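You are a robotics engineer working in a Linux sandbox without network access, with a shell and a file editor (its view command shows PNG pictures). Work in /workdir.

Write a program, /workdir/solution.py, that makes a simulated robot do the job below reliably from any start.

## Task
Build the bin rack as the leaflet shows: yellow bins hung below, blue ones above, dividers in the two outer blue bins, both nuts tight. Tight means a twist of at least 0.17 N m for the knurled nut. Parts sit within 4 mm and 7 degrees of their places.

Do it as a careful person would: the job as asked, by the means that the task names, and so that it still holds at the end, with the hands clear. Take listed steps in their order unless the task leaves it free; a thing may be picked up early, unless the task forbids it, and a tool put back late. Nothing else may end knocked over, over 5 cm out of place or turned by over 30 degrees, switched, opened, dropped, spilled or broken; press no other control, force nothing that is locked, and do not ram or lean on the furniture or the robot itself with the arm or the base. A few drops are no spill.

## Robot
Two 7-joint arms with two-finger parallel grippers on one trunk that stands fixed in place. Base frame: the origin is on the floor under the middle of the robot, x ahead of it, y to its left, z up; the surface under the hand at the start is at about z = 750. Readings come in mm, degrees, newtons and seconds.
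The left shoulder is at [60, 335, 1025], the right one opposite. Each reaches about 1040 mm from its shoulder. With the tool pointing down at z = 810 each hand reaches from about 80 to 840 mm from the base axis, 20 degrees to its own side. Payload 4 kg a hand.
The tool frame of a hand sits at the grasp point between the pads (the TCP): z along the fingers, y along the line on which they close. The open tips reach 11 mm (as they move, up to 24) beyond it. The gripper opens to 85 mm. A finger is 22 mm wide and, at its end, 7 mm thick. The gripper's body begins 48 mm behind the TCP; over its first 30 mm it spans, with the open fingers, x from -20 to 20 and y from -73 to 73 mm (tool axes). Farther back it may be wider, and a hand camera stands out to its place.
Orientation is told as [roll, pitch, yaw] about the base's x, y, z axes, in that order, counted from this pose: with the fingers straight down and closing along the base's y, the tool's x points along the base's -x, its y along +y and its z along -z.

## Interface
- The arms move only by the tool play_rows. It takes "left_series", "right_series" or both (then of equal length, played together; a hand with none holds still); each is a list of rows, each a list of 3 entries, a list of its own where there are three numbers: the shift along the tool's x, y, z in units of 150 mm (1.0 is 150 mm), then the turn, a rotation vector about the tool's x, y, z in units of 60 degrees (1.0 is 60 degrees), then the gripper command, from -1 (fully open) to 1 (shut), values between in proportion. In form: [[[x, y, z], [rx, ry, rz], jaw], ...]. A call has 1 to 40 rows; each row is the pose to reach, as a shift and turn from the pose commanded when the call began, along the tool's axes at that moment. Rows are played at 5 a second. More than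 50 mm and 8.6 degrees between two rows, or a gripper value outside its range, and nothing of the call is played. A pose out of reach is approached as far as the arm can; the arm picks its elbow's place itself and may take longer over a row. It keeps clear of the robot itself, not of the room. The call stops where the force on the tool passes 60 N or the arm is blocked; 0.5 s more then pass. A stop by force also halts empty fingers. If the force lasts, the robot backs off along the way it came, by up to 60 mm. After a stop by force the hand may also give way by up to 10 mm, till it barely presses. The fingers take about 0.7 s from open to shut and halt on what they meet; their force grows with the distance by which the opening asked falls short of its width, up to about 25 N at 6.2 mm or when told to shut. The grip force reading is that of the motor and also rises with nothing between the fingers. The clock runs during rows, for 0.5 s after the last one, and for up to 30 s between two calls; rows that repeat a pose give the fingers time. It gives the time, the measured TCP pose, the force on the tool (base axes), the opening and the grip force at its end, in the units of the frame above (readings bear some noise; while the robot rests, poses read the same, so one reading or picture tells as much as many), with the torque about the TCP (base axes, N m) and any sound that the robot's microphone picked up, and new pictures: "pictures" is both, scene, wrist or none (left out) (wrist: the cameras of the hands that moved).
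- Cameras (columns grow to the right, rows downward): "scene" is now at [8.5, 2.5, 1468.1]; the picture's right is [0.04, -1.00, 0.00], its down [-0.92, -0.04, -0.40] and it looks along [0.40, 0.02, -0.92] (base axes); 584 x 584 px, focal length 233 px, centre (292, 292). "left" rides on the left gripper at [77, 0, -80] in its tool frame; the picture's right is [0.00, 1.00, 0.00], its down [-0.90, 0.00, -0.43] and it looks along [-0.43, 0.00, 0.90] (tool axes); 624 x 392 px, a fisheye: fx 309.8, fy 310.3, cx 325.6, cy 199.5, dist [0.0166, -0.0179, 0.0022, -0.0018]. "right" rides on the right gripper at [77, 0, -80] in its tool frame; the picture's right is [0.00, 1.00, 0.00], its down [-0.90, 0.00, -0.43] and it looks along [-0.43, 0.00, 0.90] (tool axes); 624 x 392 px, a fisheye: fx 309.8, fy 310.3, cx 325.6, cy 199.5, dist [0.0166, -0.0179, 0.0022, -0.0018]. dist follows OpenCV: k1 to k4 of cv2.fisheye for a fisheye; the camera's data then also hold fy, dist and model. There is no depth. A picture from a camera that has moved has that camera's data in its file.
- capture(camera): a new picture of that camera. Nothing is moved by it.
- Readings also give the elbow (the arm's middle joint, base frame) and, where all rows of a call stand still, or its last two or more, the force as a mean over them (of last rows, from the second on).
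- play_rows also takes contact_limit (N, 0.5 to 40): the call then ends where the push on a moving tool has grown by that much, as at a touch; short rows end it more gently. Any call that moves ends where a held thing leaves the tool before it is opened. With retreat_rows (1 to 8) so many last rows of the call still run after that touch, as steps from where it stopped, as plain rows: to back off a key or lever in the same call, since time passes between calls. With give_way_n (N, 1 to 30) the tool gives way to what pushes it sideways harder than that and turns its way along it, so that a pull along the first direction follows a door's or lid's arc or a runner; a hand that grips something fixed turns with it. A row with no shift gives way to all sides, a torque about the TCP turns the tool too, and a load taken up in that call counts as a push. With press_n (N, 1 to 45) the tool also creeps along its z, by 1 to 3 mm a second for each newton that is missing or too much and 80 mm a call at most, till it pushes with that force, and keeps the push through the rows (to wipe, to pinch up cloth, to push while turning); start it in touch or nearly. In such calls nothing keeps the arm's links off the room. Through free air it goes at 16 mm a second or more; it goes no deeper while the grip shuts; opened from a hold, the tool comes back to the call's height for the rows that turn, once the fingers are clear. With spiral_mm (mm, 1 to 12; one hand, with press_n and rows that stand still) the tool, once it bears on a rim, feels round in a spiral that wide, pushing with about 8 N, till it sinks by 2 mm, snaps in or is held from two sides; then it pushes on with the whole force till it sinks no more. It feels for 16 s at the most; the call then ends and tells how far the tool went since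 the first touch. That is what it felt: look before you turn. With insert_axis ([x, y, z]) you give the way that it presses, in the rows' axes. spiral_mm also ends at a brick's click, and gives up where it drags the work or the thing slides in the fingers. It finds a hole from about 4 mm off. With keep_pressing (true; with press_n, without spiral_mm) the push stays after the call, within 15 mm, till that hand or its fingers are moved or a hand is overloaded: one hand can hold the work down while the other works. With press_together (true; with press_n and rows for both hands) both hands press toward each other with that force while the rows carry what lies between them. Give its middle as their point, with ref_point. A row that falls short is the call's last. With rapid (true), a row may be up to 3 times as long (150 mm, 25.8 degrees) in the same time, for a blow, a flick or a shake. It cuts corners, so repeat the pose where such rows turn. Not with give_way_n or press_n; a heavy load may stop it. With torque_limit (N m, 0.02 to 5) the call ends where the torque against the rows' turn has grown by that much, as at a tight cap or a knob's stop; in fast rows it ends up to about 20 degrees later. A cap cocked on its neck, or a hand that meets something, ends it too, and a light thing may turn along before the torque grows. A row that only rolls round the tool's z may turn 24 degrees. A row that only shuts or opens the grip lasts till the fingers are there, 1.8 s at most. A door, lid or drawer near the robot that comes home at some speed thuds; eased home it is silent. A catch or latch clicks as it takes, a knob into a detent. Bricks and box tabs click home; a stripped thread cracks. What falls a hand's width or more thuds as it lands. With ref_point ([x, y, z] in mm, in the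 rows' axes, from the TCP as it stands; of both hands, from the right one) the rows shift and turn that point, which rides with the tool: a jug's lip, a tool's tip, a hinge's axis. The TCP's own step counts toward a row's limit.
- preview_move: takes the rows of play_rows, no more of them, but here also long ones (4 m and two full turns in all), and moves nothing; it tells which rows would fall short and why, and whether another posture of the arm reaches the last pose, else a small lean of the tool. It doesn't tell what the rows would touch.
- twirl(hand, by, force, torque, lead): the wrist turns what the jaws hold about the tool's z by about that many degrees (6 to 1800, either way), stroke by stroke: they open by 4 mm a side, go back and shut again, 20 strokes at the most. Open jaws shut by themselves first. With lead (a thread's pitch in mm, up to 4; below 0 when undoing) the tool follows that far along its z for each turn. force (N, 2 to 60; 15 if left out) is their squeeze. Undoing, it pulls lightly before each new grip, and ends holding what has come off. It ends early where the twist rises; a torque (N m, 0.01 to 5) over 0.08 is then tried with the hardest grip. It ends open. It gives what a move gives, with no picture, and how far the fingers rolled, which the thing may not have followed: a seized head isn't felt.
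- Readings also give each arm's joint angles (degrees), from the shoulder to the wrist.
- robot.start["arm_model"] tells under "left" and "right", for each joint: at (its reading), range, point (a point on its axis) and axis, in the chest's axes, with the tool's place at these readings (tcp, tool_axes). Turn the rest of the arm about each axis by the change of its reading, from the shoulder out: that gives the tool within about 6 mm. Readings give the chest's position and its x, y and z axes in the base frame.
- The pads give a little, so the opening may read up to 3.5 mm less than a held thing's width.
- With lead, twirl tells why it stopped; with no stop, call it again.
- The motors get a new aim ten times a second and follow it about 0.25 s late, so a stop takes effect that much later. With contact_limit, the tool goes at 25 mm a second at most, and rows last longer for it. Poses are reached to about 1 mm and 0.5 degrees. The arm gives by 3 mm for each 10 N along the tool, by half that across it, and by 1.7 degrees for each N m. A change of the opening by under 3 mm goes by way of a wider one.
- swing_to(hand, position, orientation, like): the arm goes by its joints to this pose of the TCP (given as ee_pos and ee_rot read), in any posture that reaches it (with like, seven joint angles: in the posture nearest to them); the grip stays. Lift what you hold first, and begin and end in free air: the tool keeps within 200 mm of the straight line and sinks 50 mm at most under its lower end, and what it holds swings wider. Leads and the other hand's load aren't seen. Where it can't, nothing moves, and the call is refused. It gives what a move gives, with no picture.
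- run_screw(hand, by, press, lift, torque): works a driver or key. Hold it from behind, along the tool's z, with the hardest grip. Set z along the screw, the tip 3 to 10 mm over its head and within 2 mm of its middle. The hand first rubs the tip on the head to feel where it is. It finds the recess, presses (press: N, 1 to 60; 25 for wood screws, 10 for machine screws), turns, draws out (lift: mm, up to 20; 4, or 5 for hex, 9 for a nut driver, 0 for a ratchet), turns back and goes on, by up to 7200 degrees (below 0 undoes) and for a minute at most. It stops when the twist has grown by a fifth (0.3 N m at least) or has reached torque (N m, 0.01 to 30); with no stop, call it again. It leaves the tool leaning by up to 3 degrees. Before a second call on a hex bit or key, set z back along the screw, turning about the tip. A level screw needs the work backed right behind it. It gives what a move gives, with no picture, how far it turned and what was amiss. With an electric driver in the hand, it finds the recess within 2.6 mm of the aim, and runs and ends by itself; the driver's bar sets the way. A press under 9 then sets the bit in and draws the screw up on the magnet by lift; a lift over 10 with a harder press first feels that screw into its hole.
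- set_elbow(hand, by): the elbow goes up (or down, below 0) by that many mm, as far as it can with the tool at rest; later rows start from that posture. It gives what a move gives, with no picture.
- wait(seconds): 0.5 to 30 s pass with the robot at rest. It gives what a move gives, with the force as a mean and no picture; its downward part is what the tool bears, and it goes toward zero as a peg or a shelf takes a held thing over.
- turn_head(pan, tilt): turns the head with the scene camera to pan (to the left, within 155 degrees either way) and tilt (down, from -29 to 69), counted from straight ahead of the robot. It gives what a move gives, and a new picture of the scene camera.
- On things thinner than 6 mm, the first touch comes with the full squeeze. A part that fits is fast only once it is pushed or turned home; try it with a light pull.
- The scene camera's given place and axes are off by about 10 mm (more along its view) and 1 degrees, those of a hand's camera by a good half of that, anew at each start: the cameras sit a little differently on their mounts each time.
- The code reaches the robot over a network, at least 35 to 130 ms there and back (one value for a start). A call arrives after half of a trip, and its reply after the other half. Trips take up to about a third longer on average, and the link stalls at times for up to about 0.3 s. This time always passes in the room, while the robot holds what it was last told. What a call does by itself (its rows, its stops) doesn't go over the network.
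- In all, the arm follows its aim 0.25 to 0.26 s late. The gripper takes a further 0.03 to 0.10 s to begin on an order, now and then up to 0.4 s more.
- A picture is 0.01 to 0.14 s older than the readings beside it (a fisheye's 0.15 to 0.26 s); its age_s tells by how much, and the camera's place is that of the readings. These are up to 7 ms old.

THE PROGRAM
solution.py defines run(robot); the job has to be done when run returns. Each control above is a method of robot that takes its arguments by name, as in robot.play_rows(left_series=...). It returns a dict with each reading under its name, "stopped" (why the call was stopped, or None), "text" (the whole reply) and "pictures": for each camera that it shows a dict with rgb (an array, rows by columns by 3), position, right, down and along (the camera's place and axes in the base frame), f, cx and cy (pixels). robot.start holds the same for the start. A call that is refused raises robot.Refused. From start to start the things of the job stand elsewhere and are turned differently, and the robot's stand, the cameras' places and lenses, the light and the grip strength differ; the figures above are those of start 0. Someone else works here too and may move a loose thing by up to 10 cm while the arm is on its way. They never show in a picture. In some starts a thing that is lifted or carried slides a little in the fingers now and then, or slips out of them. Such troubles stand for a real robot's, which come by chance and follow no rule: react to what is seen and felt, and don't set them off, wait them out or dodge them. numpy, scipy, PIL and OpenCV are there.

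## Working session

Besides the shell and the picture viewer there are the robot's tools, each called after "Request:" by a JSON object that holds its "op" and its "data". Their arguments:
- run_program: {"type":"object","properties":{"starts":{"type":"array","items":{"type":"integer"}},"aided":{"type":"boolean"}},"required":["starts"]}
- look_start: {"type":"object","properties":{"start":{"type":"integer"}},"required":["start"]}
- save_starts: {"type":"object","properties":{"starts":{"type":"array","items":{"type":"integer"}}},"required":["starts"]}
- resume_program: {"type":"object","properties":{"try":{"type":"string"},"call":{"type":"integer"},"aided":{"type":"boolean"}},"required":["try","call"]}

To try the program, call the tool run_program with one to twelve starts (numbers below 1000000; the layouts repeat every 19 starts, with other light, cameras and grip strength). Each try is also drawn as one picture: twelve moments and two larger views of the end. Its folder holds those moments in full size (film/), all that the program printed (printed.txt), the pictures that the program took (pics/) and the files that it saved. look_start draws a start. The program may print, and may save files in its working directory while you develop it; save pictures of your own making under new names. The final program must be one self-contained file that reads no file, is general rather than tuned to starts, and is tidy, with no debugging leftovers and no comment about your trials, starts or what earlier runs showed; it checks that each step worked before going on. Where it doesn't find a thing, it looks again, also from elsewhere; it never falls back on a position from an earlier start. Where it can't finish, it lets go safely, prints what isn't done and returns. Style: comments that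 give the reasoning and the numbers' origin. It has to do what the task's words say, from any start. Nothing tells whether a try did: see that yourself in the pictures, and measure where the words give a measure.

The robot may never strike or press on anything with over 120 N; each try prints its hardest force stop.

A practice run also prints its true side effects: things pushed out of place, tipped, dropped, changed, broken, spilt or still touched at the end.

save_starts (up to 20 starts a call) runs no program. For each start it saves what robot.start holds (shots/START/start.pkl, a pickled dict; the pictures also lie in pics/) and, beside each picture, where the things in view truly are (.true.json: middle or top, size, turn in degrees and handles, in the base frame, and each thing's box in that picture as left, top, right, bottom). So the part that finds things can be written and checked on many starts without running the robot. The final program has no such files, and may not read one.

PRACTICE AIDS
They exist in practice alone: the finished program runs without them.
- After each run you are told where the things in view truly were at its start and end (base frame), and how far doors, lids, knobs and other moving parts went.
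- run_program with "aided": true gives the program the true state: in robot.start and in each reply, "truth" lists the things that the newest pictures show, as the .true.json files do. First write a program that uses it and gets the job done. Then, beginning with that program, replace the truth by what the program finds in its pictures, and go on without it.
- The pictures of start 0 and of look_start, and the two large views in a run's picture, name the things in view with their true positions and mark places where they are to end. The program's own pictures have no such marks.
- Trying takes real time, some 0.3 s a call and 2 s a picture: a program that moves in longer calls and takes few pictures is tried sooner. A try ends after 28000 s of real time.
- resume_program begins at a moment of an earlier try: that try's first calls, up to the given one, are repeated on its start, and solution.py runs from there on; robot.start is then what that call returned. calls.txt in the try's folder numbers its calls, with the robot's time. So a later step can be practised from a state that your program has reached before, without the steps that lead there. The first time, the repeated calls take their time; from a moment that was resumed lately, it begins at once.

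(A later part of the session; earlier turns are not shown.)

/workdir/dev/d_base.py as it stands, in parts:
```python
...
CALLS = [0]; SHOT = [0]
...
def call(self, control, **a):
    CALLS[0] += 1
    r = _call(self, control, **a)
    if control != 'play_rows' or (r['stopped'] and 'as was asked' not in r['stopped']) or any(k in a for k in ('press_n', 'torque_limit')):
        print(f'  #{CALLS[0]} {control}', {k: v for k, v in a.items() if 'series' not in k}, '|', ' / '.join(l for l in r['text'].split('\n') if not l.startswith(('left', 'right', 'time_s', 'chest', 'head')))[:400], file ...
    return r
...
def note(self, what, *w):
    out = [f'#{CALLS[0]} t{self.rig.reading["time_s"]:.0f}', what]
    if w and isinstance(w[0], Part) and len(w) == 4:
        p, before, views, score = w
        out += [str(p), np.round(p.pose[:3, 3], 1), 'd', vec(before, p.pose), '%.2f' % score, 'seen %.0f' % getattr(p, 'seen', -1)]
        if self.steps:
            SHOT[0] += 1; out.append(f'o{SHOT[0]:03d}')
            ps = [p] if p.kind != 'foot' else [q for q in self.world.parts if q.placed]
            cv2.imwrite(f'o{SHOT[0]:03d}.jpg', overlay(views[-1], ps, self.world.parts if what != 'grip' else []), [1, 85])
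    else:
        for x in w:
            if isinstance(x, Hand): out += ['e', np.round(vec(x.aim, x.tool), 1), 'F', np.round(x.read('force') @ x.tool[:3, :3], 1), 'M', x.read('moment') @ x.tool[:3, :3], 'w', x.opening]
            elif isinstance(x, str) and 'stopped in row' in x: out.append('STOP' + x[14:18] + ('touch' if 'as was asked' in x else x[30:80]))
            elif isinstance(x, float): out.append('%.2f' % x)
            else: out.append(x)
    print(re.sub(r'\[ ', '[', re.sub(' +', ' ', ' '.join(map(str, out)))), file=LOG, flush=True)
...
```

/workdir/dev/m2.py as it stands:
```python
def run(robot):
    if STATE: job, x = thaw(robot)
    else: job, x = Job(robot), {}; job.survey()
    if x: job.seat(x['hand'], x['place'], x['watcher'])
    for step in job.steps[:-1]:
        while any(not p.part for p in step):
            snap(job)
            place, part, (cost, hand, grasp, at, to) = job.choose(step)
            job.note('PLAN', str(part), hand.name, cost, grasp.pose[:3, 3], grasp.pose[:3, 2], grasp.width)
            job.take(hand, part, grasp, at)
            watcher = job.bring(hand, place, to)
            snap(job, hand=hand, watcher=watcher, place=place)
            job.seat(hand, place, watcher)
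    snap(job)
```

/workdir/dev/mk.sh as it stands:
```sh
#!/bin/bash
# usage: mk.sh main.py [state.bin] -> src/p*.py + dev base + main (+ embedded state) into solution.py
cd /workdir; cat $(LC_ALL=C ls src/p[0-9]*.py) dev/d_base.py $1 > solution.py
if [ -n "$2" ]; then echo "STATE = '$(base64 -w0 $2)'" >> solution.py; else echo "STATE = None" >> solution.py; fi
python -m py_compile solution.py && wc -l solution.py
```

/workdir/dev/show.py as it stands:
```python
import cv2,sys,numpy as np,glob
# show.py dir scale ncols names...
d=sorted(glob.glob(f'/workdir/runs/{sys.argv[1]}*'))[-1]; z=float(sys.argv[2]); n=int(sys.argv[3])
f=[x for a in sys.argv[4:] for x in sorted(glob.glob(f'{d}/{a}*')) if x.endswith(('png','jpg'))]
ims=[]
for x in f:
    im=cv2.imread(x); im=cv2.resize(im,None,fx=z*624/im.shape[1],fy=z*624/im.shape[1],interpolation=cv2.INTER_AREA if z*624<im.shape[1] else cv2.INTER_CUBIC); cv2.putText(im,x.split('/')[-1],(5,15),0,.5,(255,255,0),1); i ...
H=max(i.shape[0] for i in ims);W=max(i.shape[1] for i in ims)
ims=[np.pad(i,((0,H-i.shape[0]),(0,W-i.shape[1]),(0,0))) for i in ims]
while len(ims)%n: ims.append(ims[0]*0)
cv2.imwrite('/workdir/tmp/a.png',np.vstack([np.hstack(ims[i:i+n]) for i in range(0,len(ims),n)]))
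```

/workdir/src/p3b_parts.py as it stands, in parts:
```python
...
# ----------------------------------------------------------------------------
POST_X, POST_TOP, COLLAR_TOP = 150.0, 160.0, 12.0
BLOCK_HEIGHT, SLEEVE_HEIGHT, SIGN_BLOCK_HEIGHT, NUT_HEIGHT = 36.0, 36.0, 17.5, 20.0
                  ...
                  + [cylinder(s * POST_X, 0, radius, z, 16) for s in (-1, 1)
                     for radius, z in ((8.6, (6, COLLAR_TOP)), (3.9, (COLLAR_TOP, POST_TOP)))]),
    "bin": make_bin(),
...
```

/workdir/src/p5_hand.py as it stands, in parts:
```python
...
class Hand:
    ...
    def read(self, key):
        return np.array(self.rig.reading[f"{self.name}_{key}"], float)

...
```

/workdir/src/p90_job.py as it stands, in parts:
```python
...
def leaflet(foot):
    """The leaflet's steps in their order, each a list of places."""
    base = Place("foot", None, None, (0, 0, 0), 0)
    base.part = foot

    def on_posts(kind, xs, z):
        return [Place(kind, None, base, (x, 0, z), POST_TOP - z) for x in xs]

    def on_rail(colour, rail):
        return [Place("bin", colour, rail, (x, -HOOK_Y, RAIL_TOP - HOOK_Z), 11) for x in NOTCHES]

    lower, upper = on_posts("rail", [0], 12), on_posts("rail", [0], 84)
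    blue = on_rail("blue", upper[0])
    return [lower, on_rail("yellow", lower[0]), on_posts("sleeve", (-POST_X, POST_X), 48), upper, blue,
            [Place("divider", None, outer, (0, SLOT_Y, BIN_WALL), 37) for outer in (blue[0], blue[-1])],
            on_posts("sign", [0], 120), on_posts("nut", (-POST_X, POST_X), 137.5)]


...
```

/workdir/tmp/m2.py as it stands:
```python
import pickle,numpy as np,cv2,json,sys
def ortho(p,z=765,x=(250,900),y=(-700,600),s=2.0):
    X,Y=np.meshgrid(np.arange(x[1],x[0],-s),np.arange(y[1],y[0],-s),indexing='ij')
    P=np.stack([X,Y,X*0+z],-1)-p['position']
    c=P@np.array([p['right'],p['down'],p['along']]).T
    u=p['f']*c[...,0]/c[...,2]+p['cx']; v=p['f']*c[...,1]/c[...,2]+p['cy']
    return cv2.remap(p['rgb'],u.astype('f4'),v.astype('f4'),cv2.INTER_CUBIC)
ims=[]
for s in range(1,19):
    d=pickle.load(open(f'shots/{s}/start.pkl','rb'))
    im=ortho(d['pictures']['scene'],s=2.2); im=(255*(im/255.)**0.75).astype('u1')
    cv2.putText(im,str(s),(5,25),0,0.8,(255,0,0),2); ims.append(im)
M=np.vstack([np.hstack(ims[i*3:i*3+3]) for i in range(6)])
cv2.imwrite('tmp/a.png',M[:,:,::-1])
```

View /workdir/tmp/a.png

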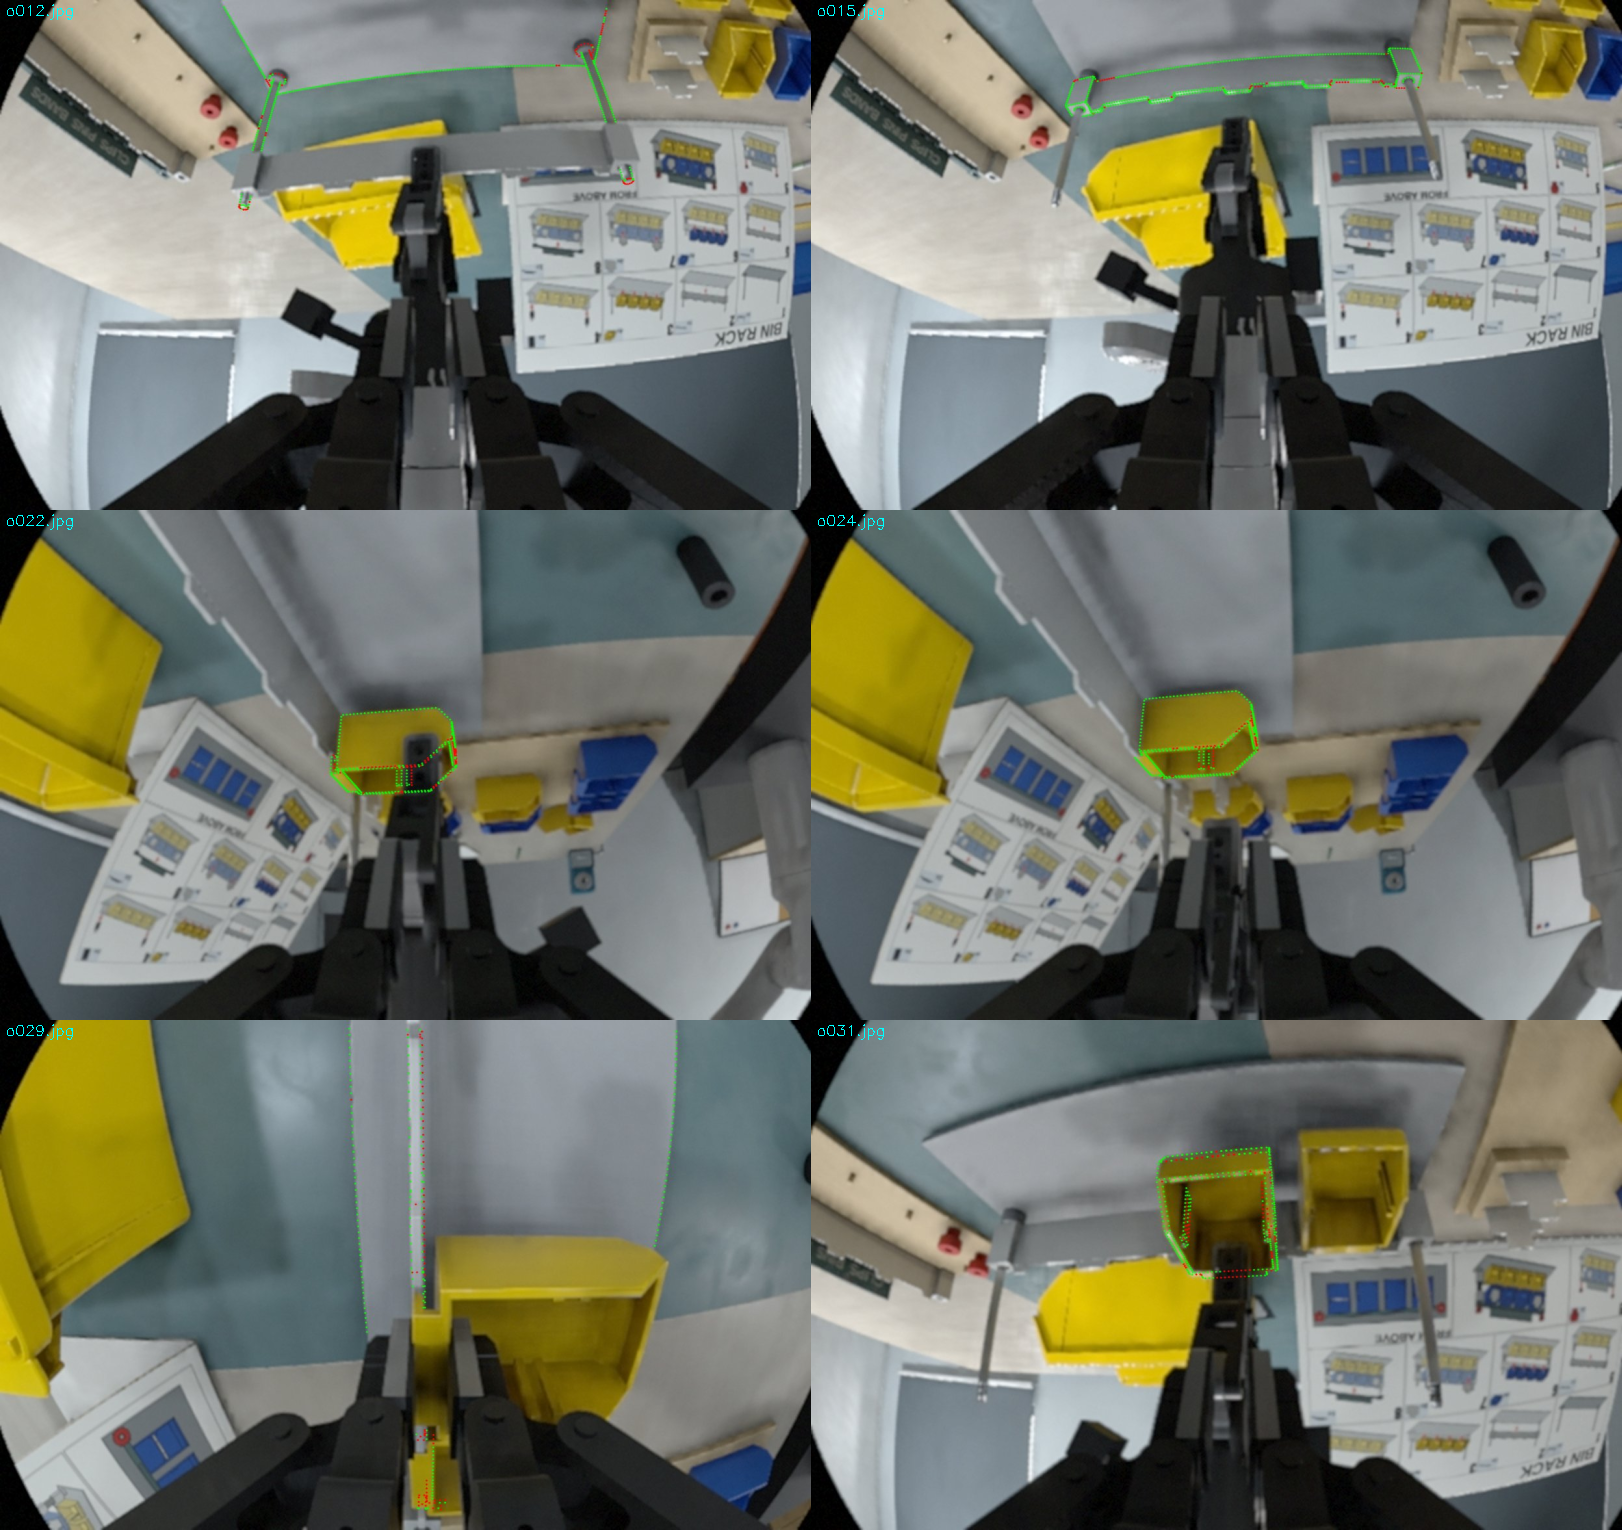

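```bash
cd /workdir; python - <<'E'
p='/workdir/src/p3b_parts.py'; s=open(p).read()
s=s.replace("150.0, 160.0, 12.0","150.0, 160.0, 20.0").replace("(3.9, (COLLAR_TOP, POST_TOP))","(3.9, (COLLAR_TOP, POST_TOP - 2))")
open(p,'w').write(s)
p='/workdir/src/p90_job.py'; s=open(p).read()
s=s.replace('[0], 12)','[0], 20)').replace('[0], 84)','[0], 92)').replace('POST_X), 48)','POST_X), 56)').replace('[0], 120)','[0], 128)').replace('137.5)','145.5)')
open(p,'w').write(s)
p='/workdir/dev/d_base.py'; s=open(p).read()
s=s.replace("""    out = [f'#{CALLS[0]} t{self.rig.reading["time_s"]:.0f}', what]""","""    out = [f'#{CALLS[0]} t{self.rig.reading["time_s"]:.0f}', what]
    if what == 'leg' and max(w[-1]) < 1 and max(abs(w[3])) < 2.5 and not w[2]: out[0] = '~' + out[0]
    if what in ('down', 'lifted', 'open') and not (what != 'open' and w[0]) or not self.steps: out[0] = '~' + out[0]""")
s=s.replace("    if control != 'play_rows' or","    if control not in ('play_rows', 'wait') or")
open(p,'w').write(s)
E
cat > dev/log.sh <<'E'
#!/bin/bash
cd /workdir/runs; d=$(ls -d ${1}* | tail -1); grep -v '^~' $d/dev.txt | cut -c1-200 | tr '\n' '|' | sed 's/|SNAP/ SNAP/g' | tr '|' '\n'
E
dev/mk.sh dev/m2.py
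```

```text
1808 solution.py
```

Request:
{"op": "run_program", "data": {"starts": [0]}}

```text
start 0: the program crashed; ended at 676 s after 253 calls; force stops 0; side effects: rack rail1 is still touched; picture: runs/019_start0/film.png
truly, at the start (base frame, mm): rack foot middle [511.0, -21.0, 830.0], turned -98.0 degrees; bin rail middle [449.0, -329.0, 779.0], turned 2.0 degrees; small bin middle [376.0, 461.0, 770.0], turned 141.0 degrees; small bin middle [458.0, 290.0, 778.0], turned -90.0 degrees; small bin middle [458.0, 214.0, 778.0], turned -90.0 degrees; small bin middle [570.0, 290.0, 778.0], turned -90.0 degrees; spacer sleeve middle [329.0, -27.0, 768.0], turned 36.0 degrees; bin divider middle [553.0, 214.0, 782.0], turned -90.0 degrees; bin rail middle [451.0, -377.0, 779.0], turned 2.0 degrees; small bin middle [346.0, 290.0, 778.0], turned -90.0 degrees; small bin middle [346.0, 214.0, 778.0], turned -90.0 degrees; small bin middle [458.0, 366.0, 778.0], turned -90.0 degrees; small bin middle [570.0, 366.0, 778.0], turned -90.0 degrees; spacer sleeve middle [330.0, -192.0, 768.0], turned -146.0 degrees; bin divider middle [598.0, 214.0, 782.0], turned -90.0 degrees; header sign middle [452.0, -425.0, 784.0], turned 2.0 degrees
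truly, at the end (base frame, mm): rack foot middle [511.0, -21.0, 830.0], turned -98.0 degrees; bin rail middle [551.0, -25.0, 791.0], turned -98.0 degrees; small bin middle [495.0, -120.0, 778.0], turned -98.0 degrees; small bin middle [520.0, 12.0, 787.0], turned -98.0 degrees; small bin middle [511.0, -55.0, 787.0], turned -98.0 degrees; small bin middle [529.0, 80.0, 787.0], turned -98.0 degrees; spacer sleeve middle [531.0, -175.0, 824.0], turned -61.0 degrees; bin rail middle [553.0, -26.0, 941.0], turned -97.0 degrees; small bin middle [346.0, 290.0, 778.0], turned -90.0 degrees; small bin middle [346.0, 214.0, 778.0], turned -90.0 degrees; small bin middle [458.0, 366.0, 778.0], turned -90.0 degrees; small bin middle [570.0, 366.0, 778.0], turned -90.0 degrees; header sign middle [452.0, -425.0, 784.0], turned 2.0 degrees; knurled nut middle [529.0, -260.0, 768.0], turned -55.0 degrees; knurled nut middle [582.0, -276.0, 768.0], turned 28.0 degrees; parts bin middle [731.0, -136.0, 805.0], turned -89.0 degrees
Traceback (most recent call last):
  File "solution.py", line 1804, in run
    watcher = job.bring(hand, place, to)
  File "solution.py", line 1694, in bring
    return self.post_watcher(hand, [hand.aim, tool_at(place.lead / 2), seated, backed(seated, STANDOFF)])
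           ~~~~~~~~~~~~~~~~~^^^^^^^^^^^^^^^^^^^^^^^^^^^^^^^^^^^^^^^^^^^^^^^^^^^^^^^^^^^^^^^^^^^^^^^^^^^^^
  File "solution.py", line 1652, in post_watcher
    self.travel(watcher, T)
    ~~~~~~~~~~~^^^^^^^^^^^^
  File "solution.py", line 1593, in travel
    raise Setback(stop)
<run_path>.Setback: out of reach
```

```bash
cd /workdir; dev/log.sh | grep -v 'refit.* seen.*xx' | awk 'NR<200' | sed 's/^#//; s/ seen [0-9]*//' | grep -v ' grip \| shut ' | cut -c1-130
```

```text
SNAP 10
10 t32 PLAN rail right 0.38 [0. 0. 39.5] [0. 0. -1.] 3.20
13 t76 refit rail [448.1 -329.1 757.2] d [-0.35 -0.07 -0.04 -0.05 0.08 0.1 ] 0.67 o001
14 t79 refit rail [447.8 -329.2 756.9] d [-0.28 -0. -0.34 -0.12 0.07 -0.07] 0.70 o002
18 t94 refit foot [550. -26.5 750. ] d [0.2 -0.26 -0.07 0. 0. -0.03] 0.84 o005
19 t99 lookout 0.99 [415.31 10.43 1052.91] [0.66 -0.18 -0.73] SNAP 19
20 t100 refit foot [552.2 -26.3 750.6] d [-0.49 2.21 0.54 0. 0. 0.08] 0.76 o006
20 t100 side rail [551.2 -25.9 920.5] d [-0.05 0. -0.02 0. -0.13 -0. ] 0.71 o007
22 t105 leg 142.00 [0. 0. 0.] None [-1.5 1. 1.1] [-0.08 -0.04 -0.02] [0.6 1. ]
29 t116 leg 131.47 [-0.46 0.42 0. ] None [-0.7 1.7 1.7] [-0.09 -0.04 -0.03] [1. 1.4]
30 t117 leg 131.50 [-0.46 0.94 0. ] None [-0.7 -0.4 1.3] [0.01 -0.04 0.05] [0.8 1.1]
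32 t120 refit foot [552.2 -26.3 750.7] d [-0.54 2.14 0.61 0. 0. 0.11] 0.78 o008
32 t120 side rail [550.9 -26.3 900.2] d [0.03 0. -0.2 0. 0.13 0. ] 0.74 o009
33 t122 leg 129.68 [-0.46 0.69 0.19] None [-0.7 -0.4 1.3] [-0.04 0.01 0.01] [1. 0.9]
36 t126 leg 125.11 [-0.46 1.08 0.02] None [-0.8 -0.7 1.6] [-0.02 -0.01 -0.05] [1.1 1.2]
38 t129 refit foot [552.2 -26.3 750.7] d [-0.54 2.18 0.61 0. 0. 0.1 ] 0.79 o010
38 t129 side rail [550.8 -26.4 895.1] d [0.3 0. 0.24 0. 0.07 0. ] 0.74 o011
39 t131 leg 124.01 [-0.83 0.9 0.01] None [-0.9 -2.4 2.6] [-0.01 -0.05 -0.12] [1.6 2.1]
41 t134 leg 122.42 [-0.83 0.17 -0.28] None [-0.6 0.3 1.3] [-0.01 -0.03 0.02] [0.8 1.1]
43 t136 refit foot [552.3 -26.3 750.6] d [-0.54 2.3 0.57 0. 0. 0.12] 0.78 o012
43 t136 side rail [550.8 -25. 892.2] d [-0.67 0. 0.22 -0. -0.3 -0. ] 0.73 o013
45 t140 leg 119.89 [-0.83 0.67 0.21] None [-0.7 -0.3 1.1] [-0.03 -0.05 -0.12] [0.5 1. ]
56 t160 leg 2.45 [-2.5 0.46 -0.01] None [1.8 0.1 1.2] [-0.01 0.03 -0. ] [1. 0.7]
59 t165 leg -1.30 [-1.4 1.01 -0.01] None [-1.7 2.1 2.5] [-0.08 -0.17 -0.01] [1. 2.6]
62 t170 refit foot [552.2 -26.3 750.2] d [-0.51 2.19 0.18 0. 0. 0.12] 0.79 o014
62 t170 refit rail [550.7 -25. 769.3] d [0.57 -0.79 1.22 0.08 0.1 0.02] 0.77 o015
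62 t170 OFF [-1.58 0.5 -0.74 0.07 0.07 -0.05] SNAP 62
62 t170 PLAN yellow bin left 1.09 [0. 35.9 47.63] [0. 0. -1.] 9.60
66 t194 refit yellow bin [570.8 289.4 757.1] d [0.68 -0.27 0.1 0.01 -0.43 -0. ] 0.66 o016
67 t197 refit yellow bin [570.7 289.5 757. ] d [-0.09 -0.06 -0.15 -0.07 -0.09 0.02] 0.65 o017
71 t209 refit foot [551.5 -26.5 749.7] d [-0.28 1.52 -0.34 0. 0. 0.48] 0.29 o020
72 t216 lookout 1.81 [435.46 75.42 923.08] [0.68 0. -0.73] SNAP 72
73 t217 refit foot [549.9 -26.4 750.4] d [0.11 -1.56 0.7 0. 0. -0.18] 0.58 o021
73 t217 side yellow bin [521.7 79.8 790.3] d [0.24 0. 0.92 -0. -0.43 0. ] 0.63 o022
86 t239 leg -2.11 [-0.42 0. 0. ] None [0. 0. 3.6] [0.1 -0.04 0.04] [1.6 1.6]
89 t244 refit foot [549.8 -26.4 750.3] d [0.12 -1.66 0.6 0. 0. -0.16] 0.58 o023
89 t244 refit yellow bin [530. 79.8 767.4] d [-0.65 1.34 -1.09 1.21 0. -0.5 ] 0.64 o024
89 t244 OFF [-0.77 1.62 -0.72 1. -0.05 -0.45] SNAP 89
89 t244 PLAN yellow bin left 1.09 [0. 35.9 47.63] [0. 0. -1.] 9.60
92 t260 refit yellow bin [458.3 290.1 756.8] d [-0.28 -0.41 0.31 0.04 0.07 -0.08] 0.72 o025
93 t263 refit yellow bin [458.3 290. 756.7] d [0.08 -0.05 -0.11 -0.07 -0.16 -0.06] 0.72 o026
97 t276 refit foot [551.1 -25.8 749.4] d [-0.62 -0.51 -0.26 0. 0. -0.36] 0.66 o029
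98 t281 lookout 1.81 [431.77 38.8 921.58] [0.66 -0.18 -0.73] SNAP 98
99 t282 refit foot [550. -26.6 750.4] d [0.94 -0.91 1. 0. 0. 0.14] 0.56 o030
99 t282 side yellow bin [514.4 13. 789.7] d [-0.69 -0. -0.15 -0. 0.21 -0. ] 0.59 o031
111 t303 leg -0.26 [0. -0.37 0. ] None [-1.1 2.5 2.2] [0.01 -0.04 -0.02] [1. 1.]
112 t304 leg -1.46 [0. 0.37 0. ] None [-0.4 0.7 4.3] [0.18 0.03 -0.01] [2. 2.]
115 t309 refit foot [549.9 -26.7 750.3] d [1.03 -1.09 0.89 0. 0. 0.22] 0.58 o032
115 t309 refit yellow bin [520.9 12.3 767.4] d [0.35 1.27 -1.1 2.08 -0.27 -0.26] 0.65 o033
115 t309 OFF [0.17 1.18 -0.44 1.97 -0.21 -0.27] SNAP 115
115 t309 PLAN yellow bin left 1.22 [0. 35.9 47.63] [0. 0. -1.] 9.60
117 t320 refit yellow bin [458.8 214. 756.5] d [-0.15 -0.02 0.51 -0.47 -0.07 0.15] 0.66 o034
118 t322 refit yellow bin [458.5 214. 756.6] d [0.02 -0.27 0.09 -0.21 -0.08 -0.05] 0.65 o035
122 t335 refit foot [550.9 -26.3 749.3] d [0.49 -0.08 -0.16 0. 0. -0.07] 0.53 o038
123 t340 lookout 1.75 [422.67 -27.36 921.78] [0.66 -0.18 -0.73] SNAP 123
124 t342 refit foot [550. -26.7 750.3] d [0.51 -0.91 1. 0. 0. 0.17] 0.59 o039
124 t342 side yellow bin [505.5 -54.1 784.1] d [-0.27 -0. -0.26 0.01 3.31 -0.03] 0.58 o040
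133 t357 leg 2.56 [0. -0.82 0. ] None [0.6 2.7 -0.2] [-0.06 0.08 0.01] [-0.1 -0.1]
135 t360 leg -0.01 [0. -0. 0.] None [-0.7 1. 2.7] [0.07 0.04 0.04] [1.2 1.2]
138 t365 refit foot [550. -26.6 750.2] d [0.43 -0.85 0.91 0. 0. 0.19] 0.58 o041
138 t365 refit yellow bin [511.3 -55.3 767.5] d [0.12 0.56 0.52 1.77 -0.22 -0.08] 0.67 o042
138 t365 OFF [-0.04 0.65 -0.17 1.85 0.05 -0.23] SNAP 138
138 t365 PLAN yellow bin left 1.95 [25.6 -26.27 44.92] [0. 0.26 -0.97] 2.60
140 t378 refit yellow bin [375.8 460.3 748.5] d [-0.18 0.47 0.98 -0.43 -0.08 -0.38] 0.84 o043
141 t381 refit yellow bin [376.1 460.6 748.6] d [-0.01 -0.39 0.07 -0.44 -0.04 0.02] 0.82 o044
146 t404 refit foot [551.4 -26.1 749.3] d [-0.24 0.5 0.03 0. 0. -0.21] 0.61 o047
148 t414 lookout 1.89 [467.03 -266.03 919.64] [0. 0.68 -0.73] SNAP 148
149 t415 refit foot [549.6 -28. 749.7] d [2.09 -1.56 0.4 0. 0. 0.22] 0.51 o048
149 t415 side yellow bin [495.9 -122.7 790. ] d [0.04 1.98 1.38 3.1 -0.03 -0.04] 0.39 o049
151 t420 leg 13 [0. 0. 0.] None [-0.1 -7.1 0.4] [0.14 0.01 -0.16] [0.2 0.2]
152 t421 leg 11.50 [0. -1. 0.] None [-0.5 -6.9 -0.2] [0.23 0.01 -0.19] [-0.1 -0.1]
153 t423 leg 10.00 [0. -2. 0.] None [-0.1 -5.7 -0.4] [0.16 0.02 -0.11] [-0.2 -0.2]
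154 t425 leg 8.50 [0. -3. 0.] None [0.6 -5. -1.1] [0.18 0.11 -0.08] [-0.5 -0.5]
159 t433 leg 2.30 [0. -6.23 0. ] None [0.7 -2.1 2.5] [-0.02 0.01 -0.05] [1.1 1.1]
162 t438 refit foot [549.9 -27.5 749.2] d [1.59 -1.4 -0.11 0. 0. 0.2 ] 0.52 o050
162 t438 refit yellow bin [499.3 -120.4 772.5] d [-1.07 2.63 -0.4 6.12 1.07 0.16] 0.40 o051
162 t438 OFF [-1.55 -2.85 4.78 6.13 0.93 0.27] SNAP 162
162 t438 PLAN sleeve right 2.08 [-8.24 0. 38.27] [0.5 0. -0.87] 19.60
165 t462 refit sleeve [328. -192.8 747.9] d [-0.56 -0.4 0.25 -0.41 0.03 -0.01] 0.73 o052
166 t465 refit sleeve [327.8 -193.2 748.4] d [-0.15 -0.37 0.46 -0.4 0.15 -0.01] 0.73 o053
171 t484 refit foot [550. -26.4 749.6] d [0.49 -1.36 0.25 0. 0. 0.47] 0.50 o056
173 t494 lookout 3.36 [563.63 245.75 1042.77] [-0. -0.68 -0.73] SNAP 173
174 t495 refit foot [551.5 -27.6 748.6] d [1. 1.63 -0.93 0. 0. -0.22] 0.58 o057
174 t495 side sleeve [570.9 123.7 921. ] d [0. -1.21 1.71 -0.07 -0. -0. ] 0.89 o058
184 t512 leg 94.31 [1.49 0. 0. ] None [-2.5 -0.5 0.3] [0.02 0. 0.01] [0.1 0.1]
192 t525 leg 83.00 [1.15 0. 0. ] None [-2.5 -1.1 0.2] [0.02 -0.01 0.02] [0.1 0.1]
202 t543 leg -1.16 [1.04 -0.29 0. ] None [0.7 0.2 2.8] [-0. -0. 0.01] [1.3 1.3]
205 t548 refit foot [551.3 -27.2 749.1] d [0.63 1.35 -0.46 0. 0. -0.34] 0.60 o059
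205 t548 refit sleeve [568.6 121.9 804.6] d [-0.66 0.57 -0.15 -0.51 -0.55 -0. ] 0.71 o060
205 t548 OFF [0.6 -0.41 -0.98 -0.62 -0.5 -0.33] SNAP 205
205 t548 PLAN sleeve left 2.08 [-8.24 0. 38.27] [0.5 0. -0.87] 19.60
207 t564 refit sleeve [329.5 -26.8 747.8] d [2. 0.29 0.64 -0.05 0.01 -0. ] 0.72 o061
208 t567 refit sleeve [329.4 -26.8 748.8] d [-0.04 -0.01 1.01 -0.05 -0. -0. ] 0.72 o062
212 t583 refit foot [550.7 -25.8 749. ] d [-0.71 0.6 -0.61 0. 0. 0.17] 0.64 o065
213 t587 lookout 3.77 [413.9 -136.54 1044.03] [0.66 -0.18 -0.73] SNAP 213
214 t588 refit foot [550.9 -26.5 749.5] d [0.74 0.26 0.58 0. 0. -0.16] 0.58 o066
214 t588 side sleeve [530.7 -176.1 920.3] d [0.02 0. 0.88 -0. -1.74 -0. ] 0.79 o067
233 t620 leg 67.91 [-0.4 -0.87 0. ] None [2.7 2.3 -0.5] [0.01 -0.02 -0.01] [-0.2 -0.2]
236 t626 leg 22.85 [-0.12 -0.2 0. ] None [2.6 1.2 1.1] [-0.03 0.03 0. ] [0.5 0.5]
237 t628 leg 7.85 [0.65 0.17 0. ] None [-2.6 -2.4 0.6] [0.08 -0.1 -0.01] [0.3 0.3]
241 t634 leg 0.04 [-0.14 -0.56 0. ] None [0.1 0.7 2.1] [0.01 -0.05 0.01] [1. 1.]
242 t636 leg -0.87 [-0.14 -0.56 0. ] None [-0.1 0.7 3.6] [0.04 -0.09 0.02] [1.6 1.6]
245 t640 refit foot [550.8 -26.5 749.7] d [0.66 0.2 0.72 0. 0. -0.12] 0.57 o068
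245 t640 refit sleeve [531.7 -174.9 804.9] d [1.08 0.63 1.1 0.6 -0.62 -0. ] 0.78 o069
245 t640 OFF [0.37 -0.35 -0.05 0.68 -0.72 0.25] SNAP 245
245 t640 PLAN rail right 0.87 [0. 0. 44.5] [0. 0. -1.] 3.20
247 t654 refit rail [449.5 -376.9 757.4] d [-0.54 0.31 0.09 0.17 0.14 0.08] 0.81 o070
248 t657 refit rail [449.4 -376.9 757.2] d [-0.07 0.03 -0.24 -0.03 0.05 -0.03] 0.81 o071
252 t672 refit foot [550.1 -26.7 748.7] d [0.96 -0.54 -0.27 0. 0. -0.25] 0.61 o074
```

```bash
cd /workdir; grep -n '^~\?#14[0-9] \|^~\?#15[0-3] ' runs/019_start0/dev.txt | cut -c1-170; tail -3 runs/019_start0/dev.txt | cut -c1-400; python dev/show.py 019 1.3 2 o020 o045 o047 o049 o051 o058
```

```text
167:#140 t378 refit yellow bin [375.8 460.3 748.5] d [-0.18 0.47 0.98 -0.43 -0.08 -0.38] 0.84 seen 225 o043
168:#141 t381 refit yellow bin [376.1 460.6 748.6] d [-0.01 -0.39 0.07 -0.44 -0.04 0.02] 0.82 seen 426 o044
169:~#142 t384 down None e [-0.2 -0.1 0.2 -0.1 -0.1 -0. ] F [-0.3 0.1 0.2] M [0.03 0.03 0.03] w 13.2
170:#143 t385 shut 3.20 2.60 e [-0.1 -0.2 0. -0.1 -0.1 -0. ] F [0.5 -0.2 0.2] M [-0.03 -0.02 -0. ] w 3.2
171:~#144 t387 lifted None e [-0.2 0.8 0.2 -0.1 0. -0. ] F [0.7 0.6 0.8] M [0.01 0.04 0.01] w 3.2
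172:#144 t387 grip yellow bin [376.9 460.5 792.7] d [0.11 -0.39 -0.5 -0.06 -0.03 -0.3 ] 0.51 seen 100 o045
173:#146 t404 grip yellow bin [493.6 -122.4 788.3] d [0.1 -1.9 -0.17 -1.7 -0.65 0.89] 0.57 seen 141 o046
174:#146 t404 refit foot [551.4 -26.1 749.3] d [-0.24 0.5 0.03 0. 0. -0.21] 0.61 seen 573 o047
175:#148 t414 lookout 1.89 [467.03 -266.03 919.64] [0. 0.68 -0.73]
177:#149 t415 refit foot [549.6 -28. 749.7] d [2.09 -1.56 0.4 0. 0. 0.22] 0.51 seen 700 o048
178:#149 t415 side yellow bin [495.9 -122.7 790. ] d [0.04 1.98 1.38 3.1 -0.03 -0.04] 0.39 seen 170 o049
179:#151 t420 leg 13 [0. 0. 0.] None [-0.1 -7.1 0.4] [0.14 0.01 -0.16] [0.2 0.2]
180:#152 t421 leg 11.50 [0. -1. 0.] None [-0.5 -6.9 -0.2] [0.23 0.01 -0.19] [-0.1 -0.1]
181:#153 t423 leg 10.00 [0. -2. 0.] None [-0.1 -5.7 -0.4] [0.16 0.02 -0.11] [-0.2 -0.2]
#251 t663 grip rail [451.3 -378. 802.2] d [0. -0.12 0. 0.01 0. -0.1 ] 0.54 seen 85 o072
#252 t672 grip rail [552.1 -26.5 919.2] d [0. 0.02 0. 0.19 0. -0.06] 0.67 seen 103 o073
#252 t672 refit foot [550.1 -26.7 748.7] d [0.96 -0.54 -0.27 0. 0. -0.25] 0.61 seen 879 o074
```

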